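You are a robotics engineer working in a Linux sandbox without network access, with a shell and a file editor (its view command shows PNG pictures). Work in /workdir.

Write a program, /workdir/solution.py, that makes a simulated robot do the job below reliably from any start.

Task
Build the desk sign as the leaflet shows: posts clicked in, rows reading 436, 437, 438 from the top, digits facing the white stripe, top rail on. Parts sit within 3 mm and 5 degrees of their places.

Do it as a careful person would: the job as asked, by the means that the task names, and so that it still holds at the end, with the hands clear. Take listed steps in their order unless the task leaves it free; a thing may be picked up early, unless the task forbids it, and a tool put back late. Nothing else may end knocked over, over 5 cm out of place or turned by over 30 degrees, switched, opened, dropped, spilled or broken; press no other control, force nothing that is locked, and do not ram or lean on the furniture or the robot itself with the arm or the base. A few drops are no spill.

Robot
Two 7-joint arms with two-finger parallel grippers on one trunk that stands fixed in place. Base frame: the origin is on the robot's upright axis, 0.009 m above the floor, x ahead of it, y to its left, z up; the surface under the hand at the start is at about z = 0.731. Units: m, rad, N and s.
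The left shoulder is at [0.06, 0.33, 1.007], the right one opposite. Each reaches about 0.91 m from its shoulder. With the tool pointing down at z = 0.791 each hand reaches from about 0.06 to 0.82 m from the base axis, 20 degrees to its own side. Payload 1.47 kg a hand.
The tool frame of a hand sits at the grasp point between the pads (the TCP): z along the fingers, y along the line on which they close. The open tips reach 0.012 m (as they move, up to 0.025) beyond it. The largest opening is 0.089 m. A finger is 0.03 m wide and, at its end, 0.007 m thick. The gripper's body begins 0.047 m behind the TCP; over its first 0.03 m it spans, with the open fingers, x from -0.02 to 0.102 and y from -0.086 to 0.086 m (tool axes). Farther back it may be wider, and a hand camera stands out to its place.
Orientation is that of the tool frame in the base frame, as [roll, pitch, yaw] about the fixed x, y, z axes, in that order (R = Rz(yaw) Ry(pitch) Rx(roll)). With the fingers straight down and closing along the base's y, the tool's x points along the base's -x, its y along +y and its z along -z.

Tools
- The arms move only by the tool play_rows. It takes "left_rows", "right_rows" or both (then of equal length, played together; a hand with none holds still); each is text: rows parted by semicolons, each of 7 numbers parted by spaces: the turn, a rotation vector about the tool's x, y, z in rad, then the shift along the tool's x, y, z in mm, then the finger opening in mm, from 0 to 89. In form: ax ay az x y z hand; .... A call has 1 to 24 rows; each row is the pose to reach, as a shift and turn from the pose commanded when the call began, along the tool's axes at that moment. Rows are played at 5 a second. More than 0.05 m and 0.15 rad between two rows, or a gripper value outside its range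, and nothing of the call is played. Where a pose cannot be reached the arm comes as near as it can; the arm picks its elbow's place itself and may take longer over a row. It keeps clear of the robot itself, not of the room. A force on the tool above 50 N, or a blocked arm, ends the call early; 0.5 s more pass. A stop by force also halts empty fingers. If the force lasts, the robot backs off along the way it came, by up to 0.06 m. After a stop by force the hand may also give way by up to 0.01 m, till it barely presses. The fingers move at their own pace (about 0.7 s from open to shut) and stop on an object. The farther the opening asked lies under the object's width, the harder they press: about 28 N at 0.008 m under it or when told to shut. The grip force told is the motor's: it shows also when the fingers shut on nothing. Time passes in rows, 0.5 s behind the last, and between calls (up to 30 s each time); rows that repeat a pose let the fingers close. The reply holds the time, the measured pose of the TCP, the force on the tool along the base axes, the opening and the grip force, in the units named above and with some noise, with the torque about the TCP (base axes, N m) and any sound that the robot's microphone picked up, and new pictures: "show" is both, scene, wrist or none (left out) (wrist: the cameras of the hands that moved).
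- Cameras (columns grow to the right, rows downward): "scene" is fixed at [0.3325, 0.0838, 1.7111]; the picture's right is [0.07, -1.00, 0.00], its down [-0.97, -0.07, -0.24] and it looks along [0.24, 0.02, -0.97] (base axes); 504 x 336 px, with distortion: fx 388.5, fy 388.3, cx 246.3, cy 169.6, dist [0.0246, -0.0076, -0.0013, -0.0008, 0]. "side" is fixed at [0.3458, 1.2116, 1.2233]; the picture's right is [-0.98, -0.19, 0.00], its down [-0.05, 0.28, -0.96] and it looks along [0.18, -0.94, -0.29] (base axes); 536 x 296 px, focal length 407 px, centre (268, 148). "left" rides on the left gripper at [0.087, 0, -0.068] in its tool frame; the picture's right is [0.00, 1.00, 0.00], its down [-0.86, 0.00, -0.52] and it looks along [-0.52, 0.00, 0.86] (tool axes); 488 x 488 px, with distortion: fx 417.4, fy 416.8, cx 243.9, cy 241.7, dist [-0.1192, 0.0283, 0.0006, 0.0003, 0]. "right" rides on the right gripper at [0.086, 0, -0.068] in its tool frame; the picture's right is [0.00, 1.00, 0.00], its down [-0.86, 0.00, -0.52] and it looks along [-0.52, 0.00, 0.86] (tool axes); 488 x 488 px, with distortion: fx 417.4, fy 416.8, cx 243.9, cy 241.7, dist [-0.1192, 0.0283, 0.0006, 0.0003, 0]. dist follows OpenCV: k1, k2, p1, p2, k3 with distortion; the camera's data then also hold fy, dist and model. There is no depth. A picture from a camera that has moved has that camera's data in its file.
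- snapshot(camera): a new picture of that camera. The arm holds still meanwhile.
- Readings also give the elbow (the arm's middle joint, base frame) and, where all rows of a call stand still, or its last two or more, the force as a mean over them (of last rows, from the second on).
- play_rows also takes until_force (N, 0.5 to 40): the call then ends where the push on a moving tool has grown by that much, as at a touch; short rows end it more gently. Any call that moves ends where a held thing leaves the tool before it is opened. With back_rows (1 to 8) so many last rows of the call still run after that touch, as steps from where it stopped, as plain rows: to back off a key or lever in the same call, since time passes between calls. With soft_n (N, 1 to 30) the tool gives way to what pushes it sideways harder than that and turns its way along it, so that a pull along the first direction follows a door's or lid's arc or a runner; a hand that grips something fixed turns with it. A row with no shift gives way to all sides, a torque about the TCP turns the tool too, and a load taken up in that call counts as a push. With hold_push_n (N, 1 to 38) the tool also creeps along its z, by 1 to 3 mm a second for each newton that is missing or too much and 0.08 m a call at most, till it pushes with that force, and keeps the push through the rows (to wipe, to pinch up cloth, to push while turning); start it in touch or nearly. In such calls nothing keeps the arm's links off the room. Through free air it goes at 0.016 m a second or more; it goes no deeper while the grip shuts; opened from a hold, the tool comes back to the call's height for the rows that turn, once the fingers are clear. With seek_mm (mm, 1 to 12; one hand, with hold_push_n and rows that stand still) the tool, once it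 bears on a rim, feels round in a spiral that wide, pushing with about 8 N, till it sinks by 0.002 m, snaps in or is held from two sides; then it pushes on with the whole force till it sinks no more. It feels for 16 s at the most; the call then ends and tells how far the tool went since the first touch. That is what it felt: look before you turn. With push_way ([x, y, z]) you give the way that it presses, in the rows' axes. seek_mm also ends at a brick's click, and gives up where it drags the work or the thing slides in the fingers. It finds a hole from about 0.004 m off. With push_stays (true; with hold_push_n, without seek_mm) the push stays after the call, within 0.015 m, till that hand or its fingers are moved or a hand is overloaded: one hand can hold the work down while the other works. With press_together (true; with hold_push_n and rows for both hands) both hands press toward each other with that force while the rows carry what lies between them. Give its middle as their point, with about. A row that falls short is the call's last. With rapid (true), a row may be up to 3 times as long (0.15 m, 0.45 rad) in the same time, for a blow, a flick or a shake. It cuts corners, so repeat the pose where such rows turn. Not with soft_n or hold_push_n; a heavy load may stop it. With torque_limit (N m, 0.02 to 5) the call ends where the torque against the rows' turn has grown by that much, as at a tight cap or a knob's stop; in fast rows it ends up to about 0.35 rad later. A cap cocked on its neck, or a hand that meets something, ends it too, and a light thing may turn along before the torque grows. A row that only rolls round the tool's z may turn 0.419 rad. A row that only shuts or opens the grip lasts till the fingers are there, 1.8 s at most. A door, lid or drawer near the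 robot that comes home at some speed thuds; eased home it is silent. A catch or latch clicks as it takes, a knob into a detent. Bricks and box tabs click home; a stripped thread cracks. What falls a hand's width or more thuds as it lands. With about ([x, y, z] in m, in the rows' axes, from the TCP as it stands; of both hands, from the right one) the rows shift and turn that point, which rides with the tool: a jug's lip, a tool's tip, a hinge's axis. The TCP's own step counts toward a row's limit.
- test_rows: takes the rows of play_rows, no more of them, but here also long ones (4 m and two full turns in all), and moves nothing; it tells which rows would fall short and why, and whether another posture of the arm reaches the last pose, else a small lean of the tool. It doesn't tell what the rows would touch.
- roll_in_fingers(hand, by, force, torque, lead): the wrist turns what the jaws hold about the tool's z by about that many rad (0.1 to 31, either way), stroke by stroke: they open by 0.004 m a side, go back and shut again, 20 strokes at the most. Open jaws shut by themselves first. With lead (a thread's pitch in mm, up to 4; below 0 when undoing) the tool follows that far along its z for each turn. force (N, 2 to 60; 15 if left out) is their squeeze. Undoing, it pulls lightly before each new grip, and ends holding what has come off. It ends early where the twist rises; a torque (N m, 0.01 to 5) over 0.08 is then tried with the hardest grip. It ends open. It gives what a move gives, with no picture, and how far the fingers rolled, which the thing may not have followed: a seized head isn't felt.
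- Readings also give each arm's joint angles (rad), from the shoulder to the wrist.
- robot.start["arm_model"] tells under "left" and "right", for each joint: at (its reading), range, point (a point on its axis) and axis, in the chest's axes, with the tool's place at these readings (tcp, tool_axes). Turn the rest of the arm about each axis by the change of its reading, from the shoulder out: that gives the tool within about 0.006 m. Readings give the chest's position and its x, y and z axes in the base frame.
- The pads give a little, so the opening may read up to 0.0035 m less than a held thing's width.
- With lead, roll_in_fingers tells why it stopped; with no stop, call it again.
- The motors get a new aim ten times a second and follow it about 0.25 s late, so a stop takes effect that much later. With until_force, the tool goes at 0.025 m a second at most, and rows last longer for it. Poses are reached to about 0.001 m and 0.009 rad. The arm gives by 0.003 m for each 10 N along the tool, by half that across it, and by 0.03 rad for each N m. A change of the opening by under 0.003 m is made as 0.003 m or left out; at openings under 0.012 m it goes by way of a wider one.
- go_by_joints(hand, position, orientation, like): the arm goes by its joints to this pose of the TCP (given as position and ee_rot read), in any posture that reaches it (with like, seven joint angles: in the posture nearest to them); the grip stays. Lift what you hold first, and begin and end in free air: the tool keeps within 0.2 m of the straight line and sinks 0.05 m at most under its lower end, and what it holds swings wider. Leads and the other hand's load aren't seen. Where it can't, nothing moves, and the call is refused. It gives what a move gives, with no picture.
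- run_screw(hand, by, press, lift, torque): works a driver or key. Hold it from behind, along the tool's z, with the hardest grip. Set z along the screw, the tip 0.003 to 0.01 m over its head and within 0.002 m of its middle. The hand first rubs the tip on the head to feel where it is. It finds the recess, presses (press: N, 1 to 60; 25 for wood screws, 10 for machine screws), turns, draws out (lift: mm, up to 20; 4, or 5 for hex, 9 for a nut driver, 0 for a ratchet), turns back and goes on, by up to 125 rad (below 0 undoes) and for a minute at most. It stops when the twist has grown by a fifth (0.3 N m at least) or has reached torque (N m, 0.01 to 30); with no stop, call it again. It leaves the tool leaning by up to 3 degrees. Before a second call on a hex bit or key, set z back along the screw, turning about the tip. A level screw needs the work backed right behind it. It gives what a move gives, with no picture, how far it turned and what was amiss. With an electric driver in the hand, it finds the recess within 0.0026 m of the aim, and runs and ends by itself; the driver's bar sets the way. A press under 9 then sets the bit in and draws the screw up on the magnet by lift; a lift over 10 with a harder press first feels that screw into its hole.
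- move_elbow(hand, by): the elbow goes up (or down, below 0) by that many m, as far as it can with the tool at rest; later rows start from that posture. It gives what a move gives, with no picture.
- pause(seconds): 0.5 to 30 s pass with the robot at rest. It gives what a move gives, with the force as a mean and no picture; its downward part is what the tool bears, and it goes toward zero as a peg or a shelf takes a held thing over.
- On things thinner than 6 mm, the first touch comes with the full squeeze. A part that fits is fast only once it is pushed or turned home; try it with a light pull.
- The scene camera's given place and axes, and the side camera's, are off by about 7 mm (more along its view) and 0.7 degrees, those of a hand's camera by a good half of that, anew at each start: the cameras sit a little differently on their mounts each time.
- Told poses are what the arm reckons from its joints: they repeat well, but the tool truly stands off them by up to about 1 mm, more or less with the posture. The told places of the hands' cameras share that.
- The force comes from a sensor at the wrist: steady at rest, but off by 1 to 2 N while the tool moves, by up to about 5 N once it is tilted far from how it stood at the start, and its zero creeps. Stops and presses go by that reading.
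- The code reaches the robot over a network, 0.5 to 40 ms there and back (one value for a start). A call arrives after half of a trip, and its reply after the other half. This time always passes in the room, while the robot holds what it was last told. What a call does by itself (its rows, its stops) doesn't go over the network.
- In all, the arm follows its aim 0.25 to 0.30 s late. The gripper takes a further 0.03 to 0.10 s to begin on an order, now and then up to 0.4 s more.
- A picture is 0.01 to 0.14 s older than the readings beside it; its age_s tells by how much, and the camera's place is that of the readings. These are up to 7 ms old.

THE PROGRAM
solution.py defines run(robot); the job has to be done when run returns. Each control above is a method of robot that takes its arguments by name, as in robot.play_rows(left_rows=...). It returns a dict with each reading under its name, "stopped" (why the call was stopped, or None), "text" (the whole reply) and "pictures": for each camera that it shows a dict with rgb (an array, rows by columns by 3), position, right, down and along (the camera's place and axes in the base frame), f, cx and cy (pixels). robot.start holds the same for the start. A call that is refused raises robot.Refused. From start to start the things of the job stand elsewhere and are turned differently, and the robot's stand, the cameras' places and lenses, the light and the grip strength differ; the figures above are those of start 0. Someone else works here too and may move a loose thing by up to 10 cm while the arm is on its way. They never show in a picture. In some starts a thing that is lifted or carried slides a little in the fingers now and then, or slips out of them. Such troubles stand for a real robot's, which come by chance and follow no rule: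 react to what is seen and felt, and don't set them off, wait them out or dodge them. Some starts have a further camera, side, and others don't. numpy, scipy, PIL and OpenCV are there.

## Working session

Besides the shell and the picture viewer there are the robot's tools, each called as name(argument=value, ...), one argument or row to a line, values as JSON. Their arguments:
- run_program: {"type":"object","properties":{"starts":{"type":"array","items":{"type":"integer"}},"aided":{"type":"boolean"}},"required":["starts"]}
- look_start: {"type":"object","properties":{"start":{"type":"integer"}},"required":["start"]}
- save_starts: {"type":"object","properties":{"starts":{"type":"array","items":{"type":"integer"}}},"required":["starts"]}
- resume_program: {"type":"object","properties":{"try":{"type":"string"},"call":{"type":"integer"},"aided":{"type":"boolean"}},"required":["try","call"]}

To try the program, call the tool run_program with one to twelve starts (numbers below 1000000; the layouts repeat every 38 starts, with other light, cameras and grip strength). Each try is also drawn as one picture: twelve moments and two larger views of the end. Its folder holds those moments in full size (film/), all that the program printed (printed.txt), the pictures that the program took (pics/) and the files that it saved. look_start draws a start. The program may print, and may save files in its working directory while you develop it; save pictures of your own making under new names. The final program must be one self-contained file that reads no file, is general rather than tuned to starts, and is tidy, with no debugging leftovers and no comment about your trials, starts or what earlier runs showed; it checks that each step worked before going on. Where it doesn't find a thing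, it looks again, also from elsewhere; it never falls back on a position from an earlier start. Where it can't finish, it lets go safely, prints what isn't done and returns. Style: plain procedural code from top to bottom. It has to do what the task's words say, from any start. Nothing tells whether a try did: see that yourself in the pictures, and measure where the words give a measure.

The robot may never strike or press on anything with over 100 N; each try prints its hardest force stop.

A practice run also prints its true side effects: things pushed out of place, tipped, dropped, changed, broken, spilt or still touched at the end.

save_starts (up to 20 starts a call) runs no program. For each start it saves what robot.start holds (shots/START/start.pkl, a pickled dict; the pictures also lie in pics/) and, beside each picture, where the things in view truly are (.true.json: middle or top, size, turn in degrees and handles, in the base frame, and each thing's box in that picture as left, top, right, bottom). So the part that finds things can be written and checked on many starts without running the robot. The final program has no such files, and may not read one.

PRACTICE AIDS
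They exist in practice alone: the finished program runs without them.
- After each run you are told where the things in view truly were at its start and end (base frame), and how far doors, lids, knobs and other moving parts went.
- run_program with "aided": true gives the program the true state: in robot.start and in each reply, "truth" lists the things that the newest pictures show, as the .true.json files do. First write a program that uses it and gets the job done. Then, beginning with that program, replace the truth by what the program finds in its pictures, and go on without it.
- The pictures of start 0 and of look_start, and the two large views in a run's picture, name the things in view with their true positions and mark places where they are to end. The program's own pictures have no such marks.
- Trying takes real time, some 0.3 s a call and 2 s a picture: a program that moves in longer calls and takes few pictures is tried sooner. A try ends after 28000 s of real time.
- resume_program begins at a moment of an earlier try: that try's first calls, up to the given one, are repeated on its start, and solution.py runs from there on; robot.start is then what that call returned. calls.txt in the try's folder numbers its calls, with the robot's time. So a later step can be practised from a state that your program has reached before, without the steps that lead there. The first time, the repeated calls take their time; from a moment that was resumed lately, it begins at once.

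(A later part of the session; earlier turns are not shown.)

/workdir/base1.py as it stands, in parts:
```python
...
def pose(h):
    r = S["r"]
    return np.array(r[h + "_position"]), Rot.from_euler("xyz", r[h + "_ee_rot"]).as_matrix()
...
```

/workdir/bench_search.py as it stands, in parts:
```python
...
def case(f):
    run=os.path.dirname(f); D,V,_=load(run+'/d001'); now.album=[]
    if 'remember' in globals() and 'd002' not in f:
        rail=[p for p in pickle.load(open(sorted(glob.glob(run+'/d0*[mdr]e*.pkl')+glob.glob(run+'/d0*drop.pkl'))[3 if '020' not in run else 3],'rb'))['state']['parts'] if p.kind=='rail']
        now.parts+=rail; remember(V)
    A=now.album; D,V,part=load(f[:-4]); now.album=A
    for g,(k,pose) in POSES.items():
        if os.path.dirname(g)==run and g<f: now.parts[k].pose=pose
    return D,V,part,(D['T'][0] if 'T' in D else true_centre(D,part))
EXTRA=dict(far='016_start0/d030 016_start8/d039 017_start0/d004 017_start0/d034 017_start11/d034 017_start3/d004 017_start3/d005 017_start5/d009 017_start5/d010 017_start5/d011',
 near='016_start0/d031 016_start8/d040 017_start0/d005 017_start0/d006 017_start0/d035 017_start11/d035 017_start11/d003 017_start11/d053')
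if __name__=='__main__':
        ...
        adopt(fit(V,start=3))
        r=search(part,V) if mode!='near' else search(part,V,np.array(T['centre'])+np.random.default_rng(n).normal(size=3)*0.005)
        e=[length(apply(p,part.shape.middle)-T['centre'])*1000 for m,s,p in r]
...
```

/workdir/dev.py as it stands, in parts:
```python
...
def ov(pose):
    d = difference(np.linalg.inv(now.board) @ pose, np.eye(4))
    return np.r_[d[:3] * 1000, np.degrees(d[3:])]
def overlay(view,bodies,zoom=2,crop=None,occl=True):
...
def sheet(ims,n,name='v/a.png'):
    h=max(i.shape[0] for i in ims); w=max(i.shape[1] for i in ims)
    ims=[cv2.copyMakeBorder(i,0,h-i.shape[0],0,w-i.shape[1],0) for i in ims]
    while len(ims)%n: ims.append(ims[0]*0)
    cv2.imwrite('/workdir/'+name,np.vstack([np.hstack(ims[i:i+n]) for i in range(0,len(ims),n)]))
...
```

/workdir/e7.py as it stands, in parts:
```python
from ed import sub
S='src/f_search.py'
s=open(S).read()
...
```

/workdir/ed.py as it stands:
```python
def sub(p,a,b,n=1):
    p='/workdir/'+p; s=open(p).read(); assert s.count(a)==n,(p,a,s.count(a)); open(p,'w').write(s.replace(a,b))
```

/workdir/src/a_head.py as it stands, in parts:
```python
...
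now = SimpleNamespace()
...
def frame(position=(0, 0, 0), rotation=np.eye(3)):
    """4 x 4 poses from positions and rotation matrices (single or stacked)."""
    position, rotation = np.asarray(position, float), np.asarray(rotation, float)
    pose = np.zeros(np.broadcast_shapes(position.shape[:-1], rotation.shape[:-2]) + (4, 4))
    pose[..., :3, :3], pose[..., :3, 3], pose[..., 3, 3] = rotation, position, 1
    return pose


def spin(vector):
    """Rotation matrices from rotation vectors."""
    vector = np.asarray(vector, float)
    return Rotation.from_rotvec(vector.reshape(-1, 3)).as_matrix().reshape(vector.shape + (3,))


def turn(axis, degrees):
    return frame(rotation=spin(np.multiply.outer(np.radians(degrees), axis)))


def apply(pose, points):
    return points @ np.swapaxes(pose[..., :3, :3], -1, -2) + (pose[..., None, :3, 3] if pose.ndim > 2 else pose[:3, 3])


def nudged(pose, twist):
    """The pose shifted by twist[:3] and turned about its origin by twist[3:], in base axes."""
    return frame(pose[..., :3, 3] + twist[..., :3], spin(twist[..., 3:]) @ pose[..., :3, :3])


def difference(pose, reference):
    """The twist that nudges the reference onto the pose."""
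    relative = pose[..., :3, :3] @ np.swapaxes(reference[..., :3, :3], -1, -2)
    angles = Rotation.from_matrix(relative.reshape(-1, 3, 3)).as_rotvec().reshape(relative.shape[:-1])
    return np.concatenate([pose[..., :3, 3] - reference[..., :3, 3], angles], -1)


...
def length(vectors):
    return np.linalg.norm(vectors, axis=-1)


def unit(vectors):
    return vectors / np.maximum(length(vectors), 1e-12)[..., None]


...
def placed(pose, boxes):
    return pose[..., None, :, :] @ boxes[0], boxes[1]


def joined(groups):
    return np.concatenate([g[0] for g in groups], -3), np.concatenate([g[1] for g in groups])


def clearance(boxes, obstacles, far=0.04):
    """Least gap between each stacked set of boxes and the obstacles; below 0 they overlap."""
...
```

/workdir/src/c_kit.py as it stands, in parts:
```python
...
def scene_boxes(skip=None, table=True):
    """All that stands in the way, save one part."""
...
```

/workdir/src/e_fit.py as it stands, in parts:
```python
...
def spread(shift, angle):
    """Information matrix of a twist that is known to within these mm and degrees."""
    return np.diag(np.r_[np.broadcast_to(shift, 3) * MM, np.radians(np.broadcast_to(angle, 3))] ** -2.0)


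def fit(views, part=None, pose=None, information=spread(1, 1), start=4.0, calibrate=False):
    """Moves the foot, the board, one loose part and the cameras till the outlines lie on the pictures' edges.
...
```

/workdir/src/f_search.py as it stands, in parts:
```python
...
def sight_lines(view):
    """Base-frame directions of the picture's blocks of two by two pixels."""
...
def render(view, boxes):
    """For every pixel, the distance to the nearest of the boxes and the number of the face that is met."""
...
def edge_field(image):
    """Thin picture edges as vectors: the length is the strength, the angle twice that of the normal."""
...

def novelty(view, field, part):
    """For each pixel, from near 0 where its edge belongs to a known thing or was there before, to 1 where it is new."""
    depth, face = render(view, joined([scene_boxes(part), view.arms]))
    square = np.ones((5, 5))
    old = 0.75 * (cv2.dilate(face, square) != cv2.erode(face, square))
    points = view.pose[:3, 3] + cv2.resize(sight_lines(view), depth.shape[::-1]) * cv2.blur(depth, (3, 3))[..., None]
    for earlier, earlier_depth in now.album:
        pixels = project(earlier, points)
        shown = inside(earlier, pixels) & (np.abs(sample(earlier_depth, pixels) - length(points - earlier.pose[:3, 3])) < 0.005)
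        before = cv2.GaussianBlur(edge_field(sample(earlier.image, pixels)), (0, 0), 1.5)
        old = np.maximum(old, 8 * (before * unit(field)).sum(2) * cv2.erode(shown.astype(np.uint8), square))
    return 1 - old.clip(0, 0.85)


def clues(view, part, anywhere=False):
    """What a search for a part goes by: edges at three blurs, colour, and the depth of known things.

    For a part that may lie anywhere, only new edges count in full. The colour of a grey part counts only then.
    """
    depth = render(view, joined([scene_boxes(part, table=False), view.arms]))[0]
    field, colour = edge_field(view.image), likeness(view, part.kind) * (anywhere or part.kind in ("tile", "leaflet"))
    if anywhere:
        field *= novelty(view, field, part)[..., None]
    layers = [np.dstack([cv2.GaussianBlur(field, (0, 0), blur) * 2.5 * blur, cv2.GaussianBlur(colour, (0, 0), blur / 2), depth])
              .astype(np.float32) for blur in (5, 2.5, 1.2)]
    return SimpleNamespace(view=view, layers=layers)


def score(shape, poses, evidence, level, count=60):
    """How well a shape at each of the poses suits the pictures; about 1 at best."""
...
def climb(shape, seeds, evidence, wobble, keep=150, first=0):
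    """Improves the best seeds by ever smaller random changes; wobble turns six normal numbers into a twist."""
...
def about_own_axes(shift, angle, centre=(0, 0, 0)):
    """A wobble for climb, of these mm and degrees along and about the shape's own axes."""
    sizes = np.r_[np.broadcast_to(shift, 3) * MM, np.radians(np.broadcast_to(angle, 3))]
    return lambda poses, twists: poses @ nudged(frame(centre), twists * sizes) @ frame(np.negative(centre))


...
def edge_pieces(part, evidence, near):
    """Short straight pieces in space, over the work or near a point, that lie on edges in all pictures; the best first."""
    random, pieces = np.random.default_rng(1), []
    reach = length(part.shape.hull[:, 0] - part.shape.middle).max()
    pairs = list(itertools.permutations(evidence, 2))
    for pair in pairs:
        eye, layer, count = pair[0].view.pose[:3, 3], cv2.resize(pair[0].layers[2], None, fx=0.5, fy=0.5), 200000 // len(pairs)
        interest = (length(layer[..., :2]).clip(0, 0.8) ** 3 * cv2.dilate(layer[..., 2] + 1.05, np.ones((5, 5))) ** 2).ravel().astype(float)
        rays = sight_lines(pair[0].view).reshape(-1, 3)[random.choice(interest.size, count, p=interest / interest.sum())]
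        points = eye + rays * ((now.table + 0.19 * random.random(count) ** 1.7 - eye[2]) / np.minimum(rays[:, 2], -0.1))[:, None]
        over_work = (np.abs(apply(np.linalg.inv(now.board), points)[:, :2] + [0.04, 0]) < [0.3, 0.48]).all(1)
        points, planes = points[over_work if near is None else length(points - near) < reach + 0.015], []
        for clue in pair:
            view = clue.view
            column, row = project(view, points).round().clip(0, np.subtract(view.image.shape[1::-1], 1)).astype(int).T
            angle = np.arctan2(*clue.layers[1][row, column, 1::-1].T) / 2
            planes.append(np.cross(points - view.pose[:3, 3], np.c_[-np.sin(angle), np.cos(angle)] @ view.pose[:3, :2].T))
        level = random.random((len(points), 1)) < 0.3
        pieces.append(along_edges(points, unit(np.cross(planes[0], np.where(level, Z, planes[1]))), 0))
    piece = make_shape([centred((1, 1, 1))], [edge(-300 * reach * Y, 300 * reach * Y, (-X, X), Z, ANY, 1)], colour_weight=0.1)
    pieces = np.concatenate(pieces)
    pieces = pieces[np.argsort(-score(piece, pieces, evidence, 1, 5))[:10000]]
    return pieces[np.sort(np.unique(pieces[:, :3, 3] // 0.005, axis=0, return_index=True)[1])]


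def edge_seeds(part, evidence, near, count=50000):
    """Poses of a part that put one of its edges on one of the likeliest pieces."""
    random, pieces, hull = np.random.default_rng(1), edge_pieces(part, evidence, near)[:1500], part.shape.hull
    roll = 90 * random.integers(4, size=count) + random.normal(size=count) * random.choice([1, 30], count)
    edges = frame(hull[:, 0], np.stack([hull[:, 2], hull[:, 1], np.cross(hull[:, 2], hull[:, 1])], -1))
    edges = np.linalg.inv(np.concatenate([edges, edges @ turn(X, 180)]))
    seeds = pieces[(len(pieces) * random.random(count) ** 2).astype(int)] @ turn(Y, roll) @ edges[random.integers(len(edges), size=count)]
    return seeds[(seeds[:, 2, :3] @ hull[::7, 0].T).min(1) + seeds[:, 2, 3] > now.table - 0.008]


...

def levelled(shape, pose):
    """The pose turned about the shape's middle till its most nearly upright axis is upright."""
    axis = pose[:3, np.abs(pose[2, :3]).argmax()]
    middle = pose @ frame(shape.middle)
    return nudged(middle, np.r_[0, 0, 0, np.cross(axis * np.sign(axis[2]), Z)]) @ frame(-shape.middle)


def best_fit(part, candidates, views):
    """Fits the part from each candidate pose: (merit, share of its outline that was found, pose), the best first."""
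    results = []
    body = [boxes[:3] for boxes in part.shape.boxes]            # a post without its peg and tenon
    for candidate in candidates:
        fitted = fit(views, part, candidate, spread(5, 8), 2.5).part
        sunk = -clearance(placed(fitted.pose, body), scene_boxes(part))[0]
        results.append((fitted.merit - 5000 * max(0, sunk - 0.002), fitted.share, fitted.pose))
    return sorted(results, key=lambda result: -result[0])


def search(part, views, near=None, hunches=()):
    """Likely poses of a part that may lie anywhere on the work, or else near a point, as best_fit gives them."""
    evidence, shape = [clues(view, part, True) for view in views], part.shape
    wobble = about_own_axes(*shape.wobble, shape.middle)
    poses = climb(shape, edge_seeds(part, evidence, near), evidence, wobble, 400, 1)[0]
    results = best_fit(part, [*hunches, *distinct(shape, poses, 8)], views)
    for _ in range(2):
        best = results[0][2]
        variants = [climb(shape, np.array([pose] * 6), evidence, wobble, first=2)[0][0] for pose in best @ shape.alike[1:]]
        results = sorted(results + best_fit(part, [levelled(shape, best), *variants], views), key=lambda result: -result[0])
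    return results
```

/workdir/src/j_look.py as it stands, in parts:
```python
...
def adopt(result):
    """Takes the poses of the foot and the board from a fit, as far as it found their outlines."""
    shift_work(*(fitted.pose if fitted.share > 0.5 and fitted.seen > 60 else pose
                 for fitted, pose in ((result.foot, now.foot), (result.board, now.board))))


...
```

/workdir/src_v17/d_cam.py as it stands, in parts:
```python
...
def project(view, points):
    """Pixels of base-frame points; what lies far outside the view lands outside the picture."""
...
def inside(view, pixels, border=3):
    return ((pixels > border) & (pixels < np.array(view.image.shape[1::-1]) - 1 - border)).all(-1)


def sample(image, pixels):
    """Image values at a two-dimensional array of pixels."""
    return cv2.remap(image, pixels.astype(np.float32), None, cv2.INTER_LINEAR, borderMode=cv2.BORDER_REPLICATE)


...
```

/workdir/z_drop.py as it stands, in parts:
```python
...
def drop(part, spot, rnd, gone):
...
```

View /workdir/v/near_tile.png

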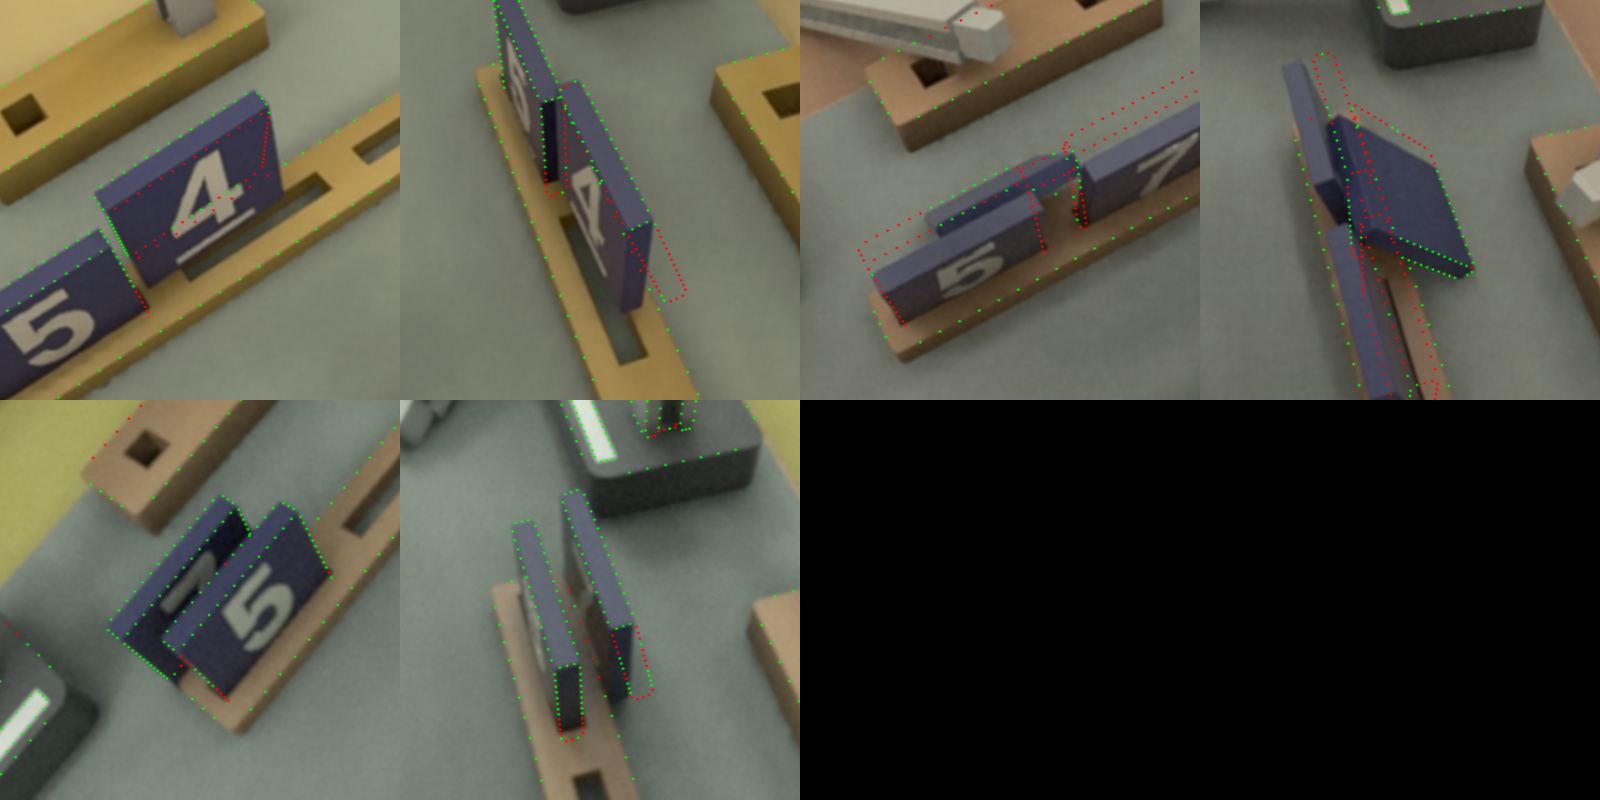

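View /workdir/v/far_tile.png

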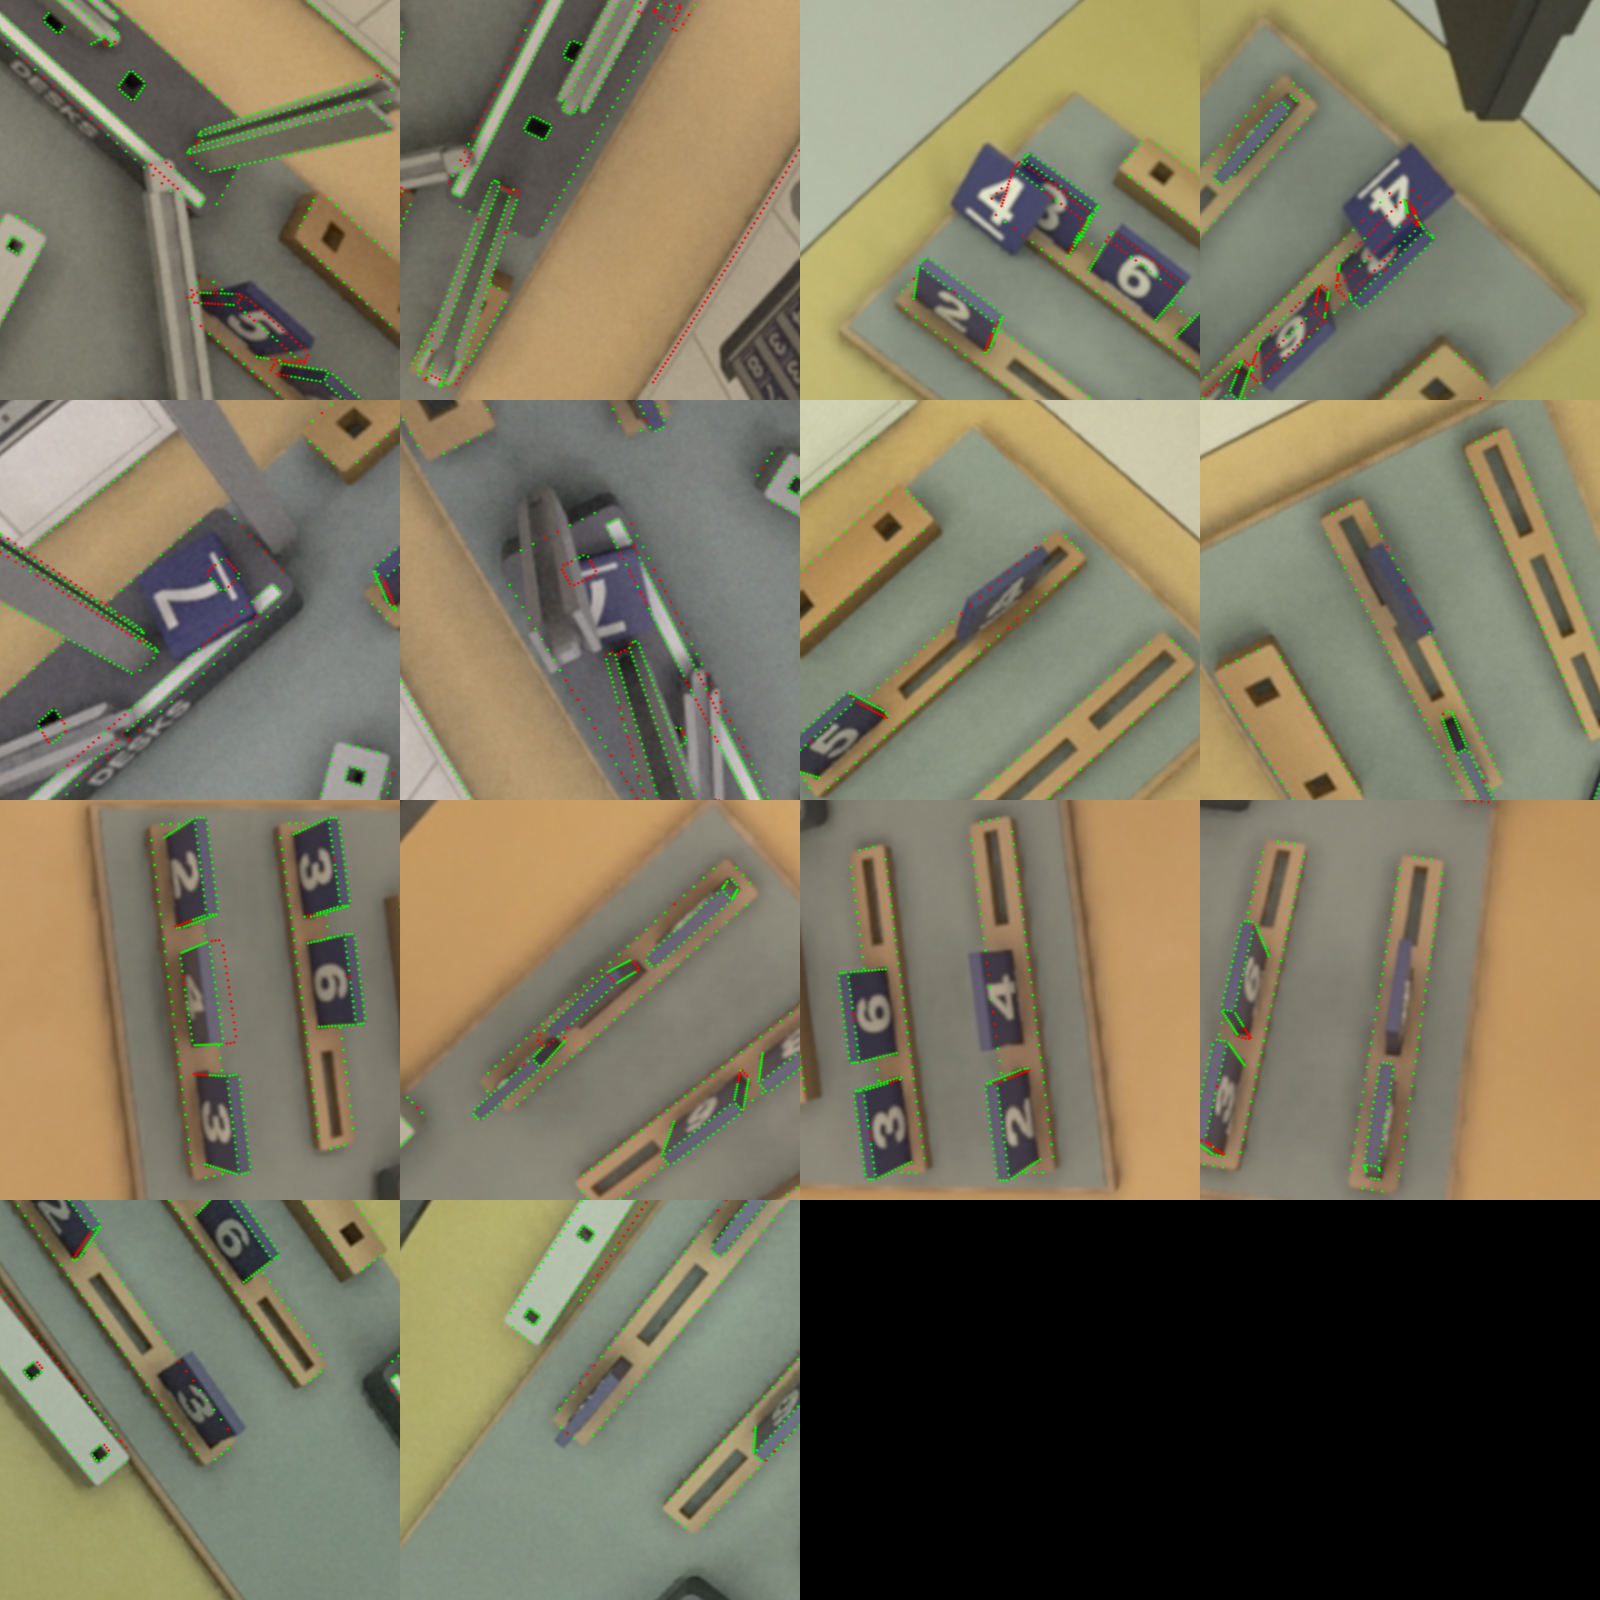

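```bash
cd /workdir && python - <<'E'
from ed import sub
sub('bench_search.py',"sorted(glob.glob(run+'/d0*[mdr]e*.pkl')+glob.glob(run+'/d0*drop.pkl'))[3 if '020' not in run else 3]","glob.glob(run+'/d004*')[0]")
E
cat > t17.py <<'E'
exec(open('bench_search.py').read().split("if __name__")[0])
ims=[]
for f in sys.argv[1:]:
    D,V,part,T=case(glob.glob('runs/'+f+'*')[0]); V=V[:2]; adopt(fit(V,start=3))
    r=search(part,V); print([(round(m),round(float(s),2),ov(p).round().tolist()) for m,s,p in r[:2]], ov(frame(T['centre']))[:3])
    for v in V:
        L=clues(v,part,True).layers[2][::-1,::-1]
        ims+=[overlay(v,[(part.shape,r[0][2])],1),np.dstack([(L[...,2]+1)*127,length(L[...,:2])*255,length(L[...,:2])*255]).clip(0,255).astype(np.uint8)]
sheet(ims,4)
E
python t17.py 017_start11/d034 017_start0/d034 020_start20/d004
```

```text
[(-6, 0.63, [-267.0, 292.0, -30.0, -72.0, 67.0, 66.0]), (-12, 0.67, [-2.0, 46.0, 63.0, 3.0, 127.0, -120.0])] [-120.3   136.68   -1.78]
[(23, 0.68, [-123.0, 191.0, 9.0, -0.0, 0.0, -2.0]), (21, 0.65, [-123.0, 193.0, 7.0, -87.0, 0.0, -1.0])] [-122.13  190.4    -1.41]
[(-91, 0.35, [175.0, 242.0, 62.0, -132.0, 2.0, -118.0]), (-109, 0.88, [182.0, 241.0, 90.0, -148.0, 2.0, -87.0])] [ 11.15 136.44  52.  ]
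```

View /workdir/v/a.png

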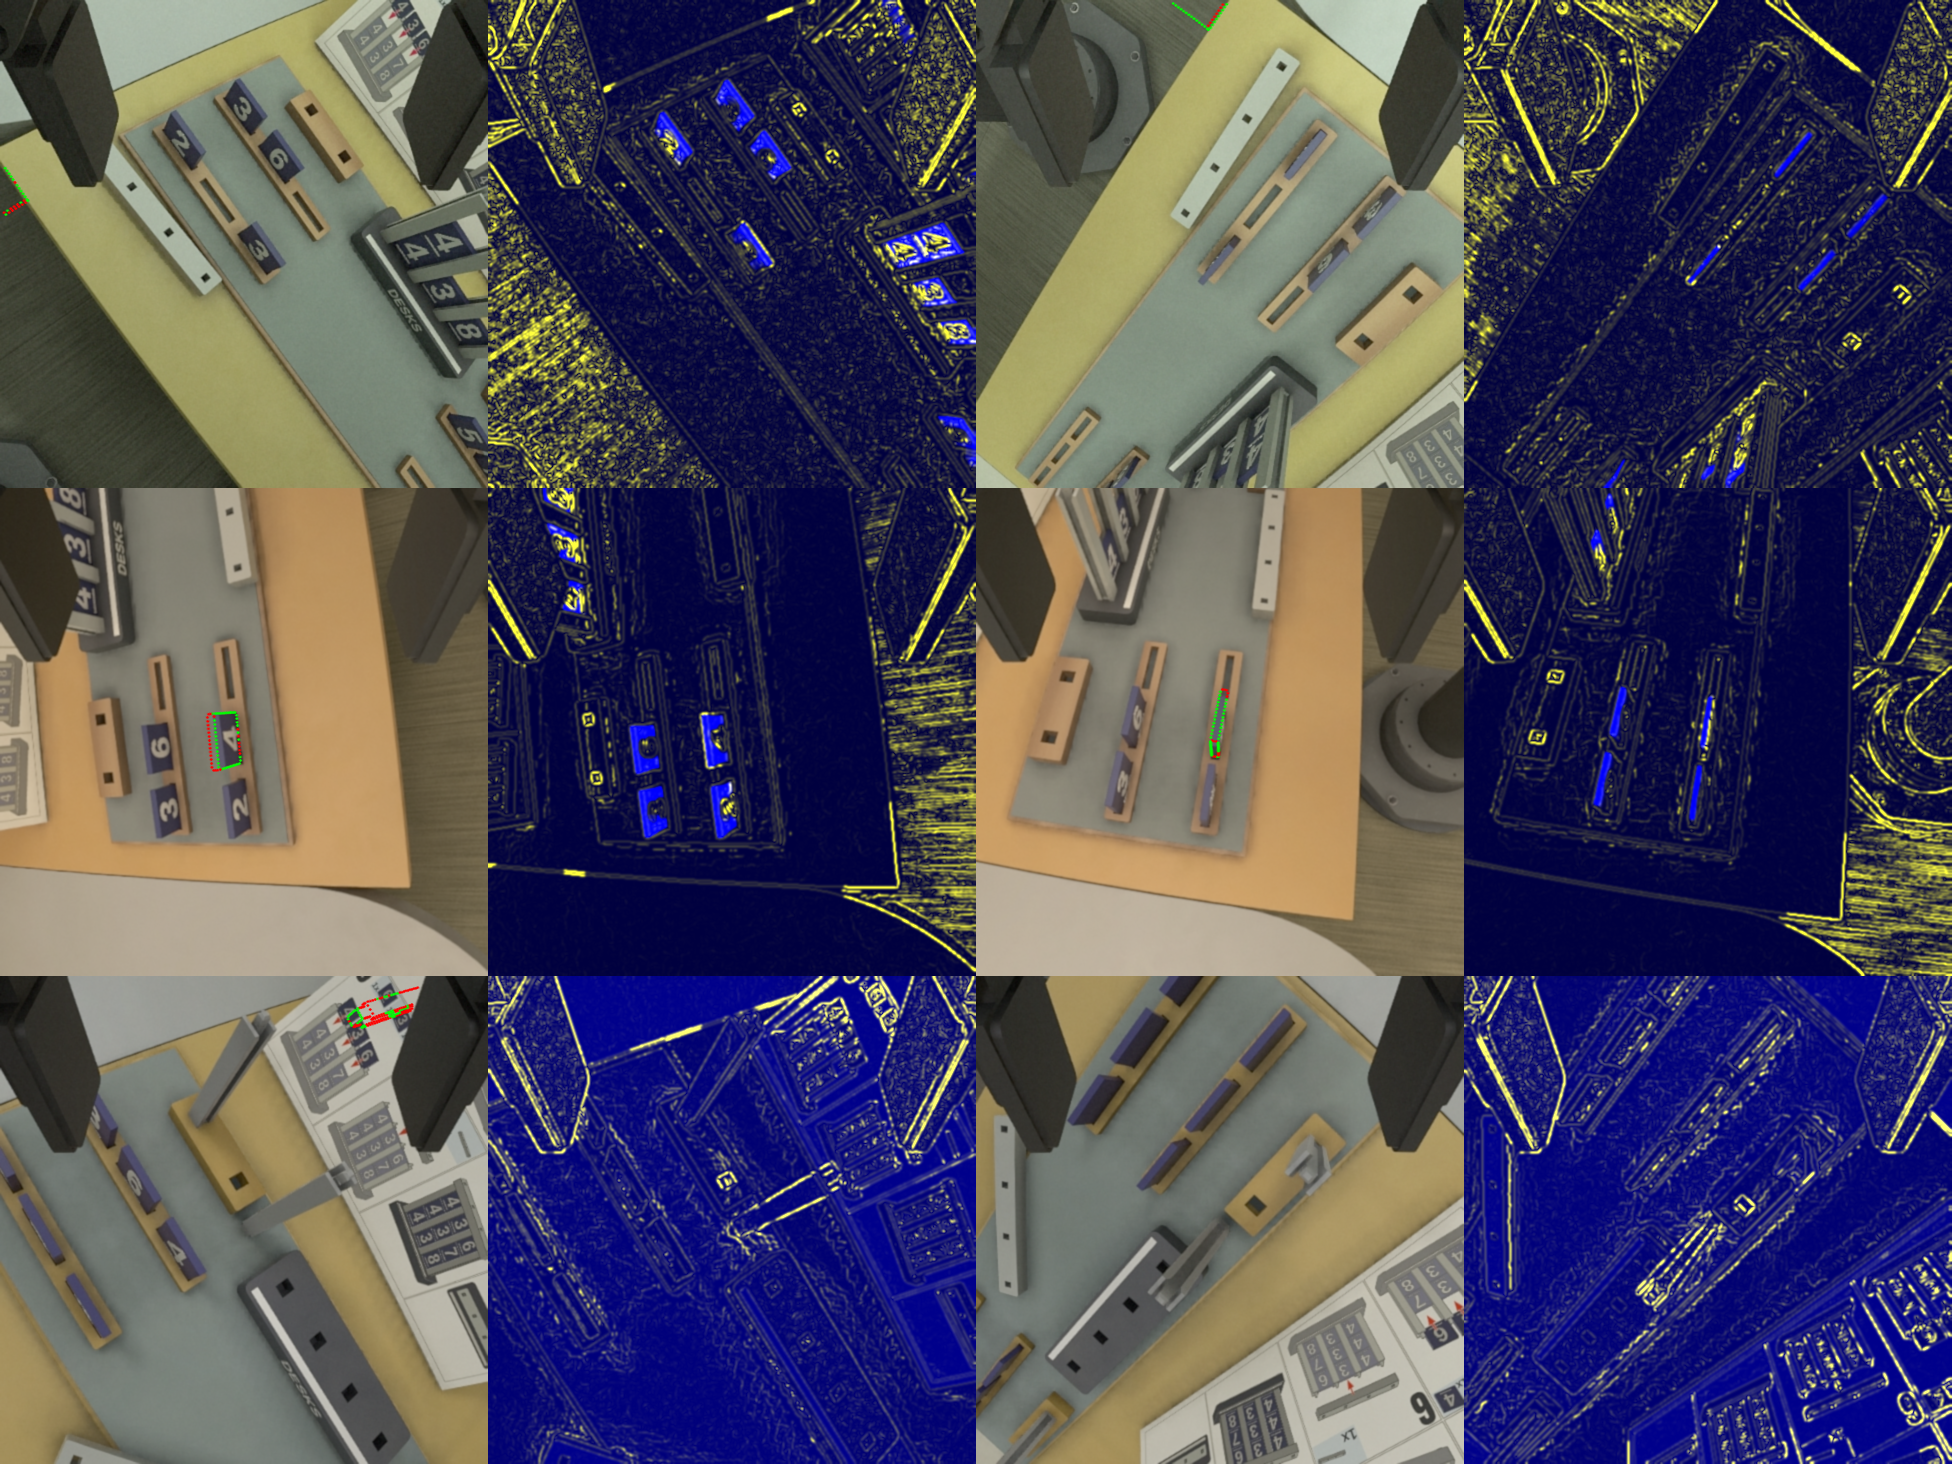

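```bash
cd /workdir && cat > e8.py <<'E'
from ed import sub
S='src/f_search.py'
s=open(S).read()
a=s.index('def novelty('); b=s.index('def clues(')
s=s[:a]+'''def covered(view, groups):
    """The pixels on or next to any of these groups of boxes."""
    return cv2.dilate(render(view, joined(groups))[1], np.ones((5, 5))) > 0


def novelty(view, field, part):
    """For each pixel, from near 0 where its edge belongs to a known thing or was there before, to 1 where it is new."""
    depth, face = render(view, joined([scene_boxes(part), view.arms]))
    square = np.ones((5, 5))
    old, compared = 0.7 * (cv2.dilate(face, square) != cv2.erode(face, square)), np.full(face.shape, not now.album)
    points = view.pose[:3, 3] + cv2.resize(sight_lines(view), depth.shape[::-1]) * cv2.blur(depth, (3, 3))[..., None]
    for earlier, earlier_depth in now.album:
        pixels = project(earlier, points)
        shown = inside(earlier, pixels) & (np.abs(sample(earlier_depth, pixels) - length(points - earlier.pose[:3, 3])) < 0.005)
        before = cv2.GaussianBlur(edge_field(sample(earlier.image, pixels)), (0, 0), 1.5)
        old = np.maximum(old, 8 * (before * unit(field)).sum(2) * cv2.erode(shown.astype(np.uint8), square))
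    return (1 - old.clip(0, 0.85)) * np.where(over_work(points), 1, 0.3)


def over_work(points):
    return (np.abs(apply(np.linalg.inv(now.board), points)[..., :2]) < [0.27, 0.48]).all(-1)


'''+s[b:]
s=s.replace("old, compared = 0.7 * (cv2.dilate(face, square) != cv2.erode(face, square)), np.full(face.shape, not now.album)","old = 0.7 * (cv2.dilate(face, square) != cv2.erode(face, square))")
open(S,'w').write(s)
sub(S,'''        field *= novelty(view, field, part)[..., None]
''','''        known = [placed(other.pose, other.shape.boxes) for other in now.parts if other is not part and other.pose is not None]
        on_known = covered(view, known + [view.arms])
        field *= (novelty(view, field, part) * np.where(on_known, 0.45, 1) * ~covered(view, [view.arms]))[..., None]
        colour[on_known] = colour[on_known].clip(-1, 0)
''')
sub(S,'''        over_work = (np.abs(apply(np.linalg.inv(now.board), points)[:, :2] + [0.04, 0]) < [0.3, 0.48]).all(1)
        points, planes = points[over_work if''','''        points, planes = points[over_work(points) if''')
sub(S,'''    """Poses of a part that put one of its edges on one of the likeliest pieces."""''','''    """Poses of a part that put one of its edges on one of the likeliest pieces, and in which it about rests on something."""''')
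sub(S,'''    return seeds[(seeds[:, 2, :3] @ hull[::7, 0].T).min(1) + seeds[:, 2, 3] > now.table - 0.008]
''','''    seeds = seeds[(seeds[:, 2, :3] @ hull[::7, 0].T).min(1) + seeds[:, 2, 3] > now.table - 0.008]
    seeds = seeds[np.argsort(-score(part.shape, seeds, evidence, 1, 56))[:6000]]
    return seeds[np.argsort(np.abs(clearance(placed(seeds, part.shape.boxes), scene_boxes(part), 0.02)) > 0.008, kind="stable")[:400]]
''')
sub(S,'''def levelled(shape, pose):
    """The pose turned about the shape's middle till its most nearly upright axis is upright."""
    axis = pose[:3, np.abs(pose[2, :3]).argmax()]
    middle = pose @ frame(shape.middle)
    return nudged(middle, np.r_[0, 0, 0, np.cross(axis * np.sign(axis[2]), Z)]) @ frame(-shape.middle)
''','''def tipped(shape, pose):
    """The pose turned about the shape's top and about its middle: till its most nearly upright axis is upright, and to and fro."""
    k = np.abs(pose[2, :3]).argmax()
    up = np.eye(3)[k] * np.sign(pose[2, k])
    turns = np.vstack([np.cross(up, pose[2, :3]), *(angle * np.delete(np.eye(3), k, 0) for angle in (-0.18, 0.18))])
    top = shape.middle + up * np.ptp(shape.hull[:, 0, k]) / 2
    return [*(pose @ frame(top, spin(turns)) @ frame(-top)), pose @ frame(shape.middle, spin(turns[0])) @ frame(-shape.middle)]
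''')
sub(S,'[levelled(shape, best), *variants]','tipped(shape, best) + variants')
sub(S,'''        sunk = -clearance(placed(fitted.pose, body), scene_boxes(part))[0]
        results.append((fitted.merit - 5000 * max(0, sunk - 0.002), fitted.share, fitted.pose))
''','''        gaps = [clearance(placed(fitted.pose, boxes), scene_boxes(part))[0] for boxes in (body, part.shape.boxes)]
        results.append((fitted.merit - 4000 * max(0, -gaps[0] - 0.002, gaps[1] - 0.003), fitted.share, fitted.pose))
''')
sub(S,'''the best first."""
    results = []''','''the best first.

    A pose loses merit where the part would hover or sink into something.
    """
    results = []''')
sub(S,'''def search(''','''def check_racks(views):
    """Tiles that were knocked lean in their slots; notes that for those in view."""
    for tile in now.parts:
        if tile.kind == "tile" and tile.pose is not None and not tile.seated and tile is not now.held:
            pivot = frame(-0.016 * now.scale * Z)
            leans = [fit(views, tile, pose, spread(1, 2), 1.5).part for pose in tile.pose @ pivot @ turn(Y, [0, -12, 12]) @ np.linalg.inv(pivot)]
            best = max(leans, key=lambda fitted: fitted.merit)
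            if best.share > 0.6 and best.merit > leans[0].merit + 5:
                tile.pose = best.pose


def search(''')
sub('bench_search.py',"        r=search(part,V) if","        if mode!='first': check_racks(V)\n        r=search(part,V) if")
E
python e8.py; cat > bs.sh <<'E'
export OMP_NUM_THREADS=1
( (python bench_search.py post,rail far; python bench_search.py rail first) > /tmp/a.txt 2>&1 &  (python bench_search.py tile far; SAVE=1 python bench_search.py tile,post,rail near) > /tmp/b.txt 2>&1; wait); cat /tmp/a.txt /tmp/b.txt
E
sh bs.sh
```

```text
Still running in the background as job /tmp/bash_jobs.1000/bf2c4a51b23b (pid 2827).
```

```bash
cat /tmp/a.txt /tmp/b.txt
```

```text
020_start15/d095_drop post err 177.9 merit 110 share 0.96 tilt 85/90 best err 148.3
017_start3/d005_search post err 581.4 merit 3 share 0.45 tilt 86/0 best err 570.4
017_start5/d010_search post err 358.1 merit 1 share 0.47 tilt 48/37 best err 9.5
017_start5/d011_search post err 134.4 merit -23 share 0.00 tilt 90/37 best err 132.3
r 92/0.92 p 68/0.79 r 94/0.93 p 56/0.95 p 107/0.87 p 85/0.84 p 76/0.86 r 61/0.81 p 110/0.93 p 76/0.82 r 61/0.68 p 75/0.84 r 90/0.99 p 90/0.86 r 113/0.97 p 89/0.85 p 77/0.82 p 72/0.88 p 105/0.90
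far 19 23 10s
r 88/0.99 r 89/0.84 r 90/0.99 r 113/0.97 r 91/0.99 r 116/0.98 r 89/0.99 r 115/0.98 r 90/0.92 r 45/0.98 r 92/0.89 r 85/0.82 r 56/0.94 r 115/0.98 r 109/0.94 r 94/0.95 r 91/0.91 r 90/0.90 r 89/0.95 r 102/0.94 r 96/0.88 r 113/0.97 r 93/0.91 r 91/0.92 r 41/0.94 r 97/0.91
first 26 26 10s
020_start15/d100_drop tile err 339.1 merit -8 share 0.00 tilt 90/90 best err 336.0
020_start20/d101_drop tile err 16.9 merit 15 share 0.52 tilt 42/90 best err 2.7
020_start25/d027_drop tile err 188.0 merit 7 share 0.59 tilt 86/26 best err 183.5
016_start0/d030_search tile err 11.3 merit 22 share 0.69 tilt 6/10 best err 3.2
017_start11/d034_search tile err 211.6 merit 3 share 0.46 tilt 82/0 best err 210.6
t 39/0.86 t 31/0.90 t 38/0.90 t 46/0.99 t 32/0.85 t 44/0.89 t 38/0.81 t 42/0.83 t 37/0.84 t 32/0.82 t 30/0.88 t 38/0.88 t 43/0.91 t 37/0.86 t 45/0.96 t 31/0.78 t 23/0.84 t 23/0.69 t 41/0.85 t 36/0.88
far 20 25 9s
020_start14/d024_drop tile err 8.4 merit 14 share 0.55 tilt 88/0 best err 3.9
t 44/0.90 t 33/0.84 r 87/0.90 p 89/0.85 p 69/0.90 t 40/0.79 t 47/0.99 r 111/0.96 p 71/0.95 p 114/0.91 t 33/0.91 t 37/0.85 p 74/0.81 p 73/0.78 t 37/0.80 t 36/0.84 r 69/0.86 p 109/0.93 p 82/0.76 t 7/0.87 t 41/0.84 t 36/0.91 r 92/0.88 p 70/0.80 t 42/0.92 t 44/0.89 t 34/0.86 r 91/0.91 p 101/0.94 t 41/0.90 t 43/0.93 t 30/0.84 r 113/0.97 p 96/0.81 t 33/0.75 t 26/0.84 t 34/0.87 t 36/0.85 t 48/0.94 p 89/0.78 p 89/0.78 t 38/0.85 t 34/0.92 r 95/0.93 r 91/0.91
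near 45 46 8s
```

```bash
cd /workdir && cat > t18.py <<'E'
exec(open('bench_search.py').read().split("if __name__")[0])
def dist(shape,P,p): return np.min([length(difference(P@frame(shape.middle),q@frame(shape.middle))*[1,1,1,.03,.03,.03]) for a in shape.alike for q in p@a@shape.same],0)*1000
for f,g,sl in (('020_start25/d027','020_start25/d027',0),('017_start11/d034','017_start11/d035',0),('017_start5/d010','017_start5/d009',0),('017_start3/d005','017_start3/d004',0),('020_start14/d024','020_start14/d024',2)):
    D,V,part,T=case(glob.glob('runs/'+g+'*')[0]); V=V[-2:] if sl==0 else V[:2]; adopt(fit(V,start=3)); true=search(part,V,np.array(T['centre']))[0][2]
    D,V,part,T=case(glob.glob('runs/'+f+'*')[0]); V=V[sl:sl+2] if 'T' in D else V; adopt(fit(V,start=3)); near=np.array(T['centre']) if sl else None
    ev=[clues(v,part,True) for v in V]; sh=part.shape
    pc=edge_pieces(part,ev,near)[:1500]; H=apply(true,sh.hull[:,0]); Dn=sh.hull[:,1]@true[:3,:3].T
    d=length(pc[:,None,:3,3]-H)*1000+30*length(np.cross(pc[:,None,:3,1],Dn)); good=np.nonzero(d.min(1)<6)[0]
    seeds=edge_seeds(part,ev,near); ds=dist(sh,seeds,true)
    P,val=climb(sh,seeds,ev,about_own_axes(*sh.wobble,sh.middle),400,1)
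    print(f,'pieces',len(good),good[:6],'seeds',np.sort(ds)[:4],np.argsort(ds)[:4],'true',[score(sh,true[None],ev,l,140)[0].round(2) for l in (0,1,2)],[score(sh,true[None],[e],1,140)[0].round(2) for e in ev],'top',val[:3],dist(sh,P,true)[:3],dist(sh,P,true).min().round(1), 'seed scores',score(sh,seeds[[0,100,399]],ev,1,56))
E
python t18.py | sed 's/np.float64//g'
```

```text
020_start25/d027 pieces 0 [] seeds [181.9  184.04 184.72 185.49] [ 56 106 177 222] true [(0.21), (0.17), (0.15)] [(0.12), (0.13)] top [0.38 0.38 0.38] [196.27 193.21 193.31] 191.0 seed scores [0.42 0.34 0.31]
017_start11/d034 pieces 0 [] seeds [168.59 169.85 204.31 204.42] [250 299 371 345] true [(0.16), (0.18), (0.17)] [(0.14), (0.13)] top [0.16 0.15 0.15] [220.83 220.93 220.76] 218.8 seed scores [0.19 0.12 0.06]
017_start5/d010 pieces 36 [11 12 38 48 53 55] seeds [1.63 4.   4.38 5.04] [ 19  26  30 217] true [(0.13), (0.09), (0.06)] [(0.08), (0.12), (-0.01), (-0.02)] top [0.1 0.1 0.1] [22.89 20.41 20.61] 10.8 seed scores [0.13 0.06 0.03]
017_start3/d005 pieces 24 [25 31 36 39 43 47] seeds [12.44 12.49 12.69 13.56] [163 307  71 294] true [(0.12), (0.09), (0.05)] [(0.05), (0.03), (0.0), (0.09)] top [0.09 0.09 0.09] [573.03 572.77 586.13] 542.5 seed scores [0.13 0.06 0.03]
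020_start14/d024 pieces 64 [17 18 19 21 24 26] seeds [2.02 2.04 2.11 2.33] [334 364  53 361] true [(0.46), (0.43), (0.37)] [(0.43), (0.21)] top [0.46 0.45 0.45] [11.73 11.8  11.8 ] 8.6 seed scores [0.48 0.36 0.28]
```

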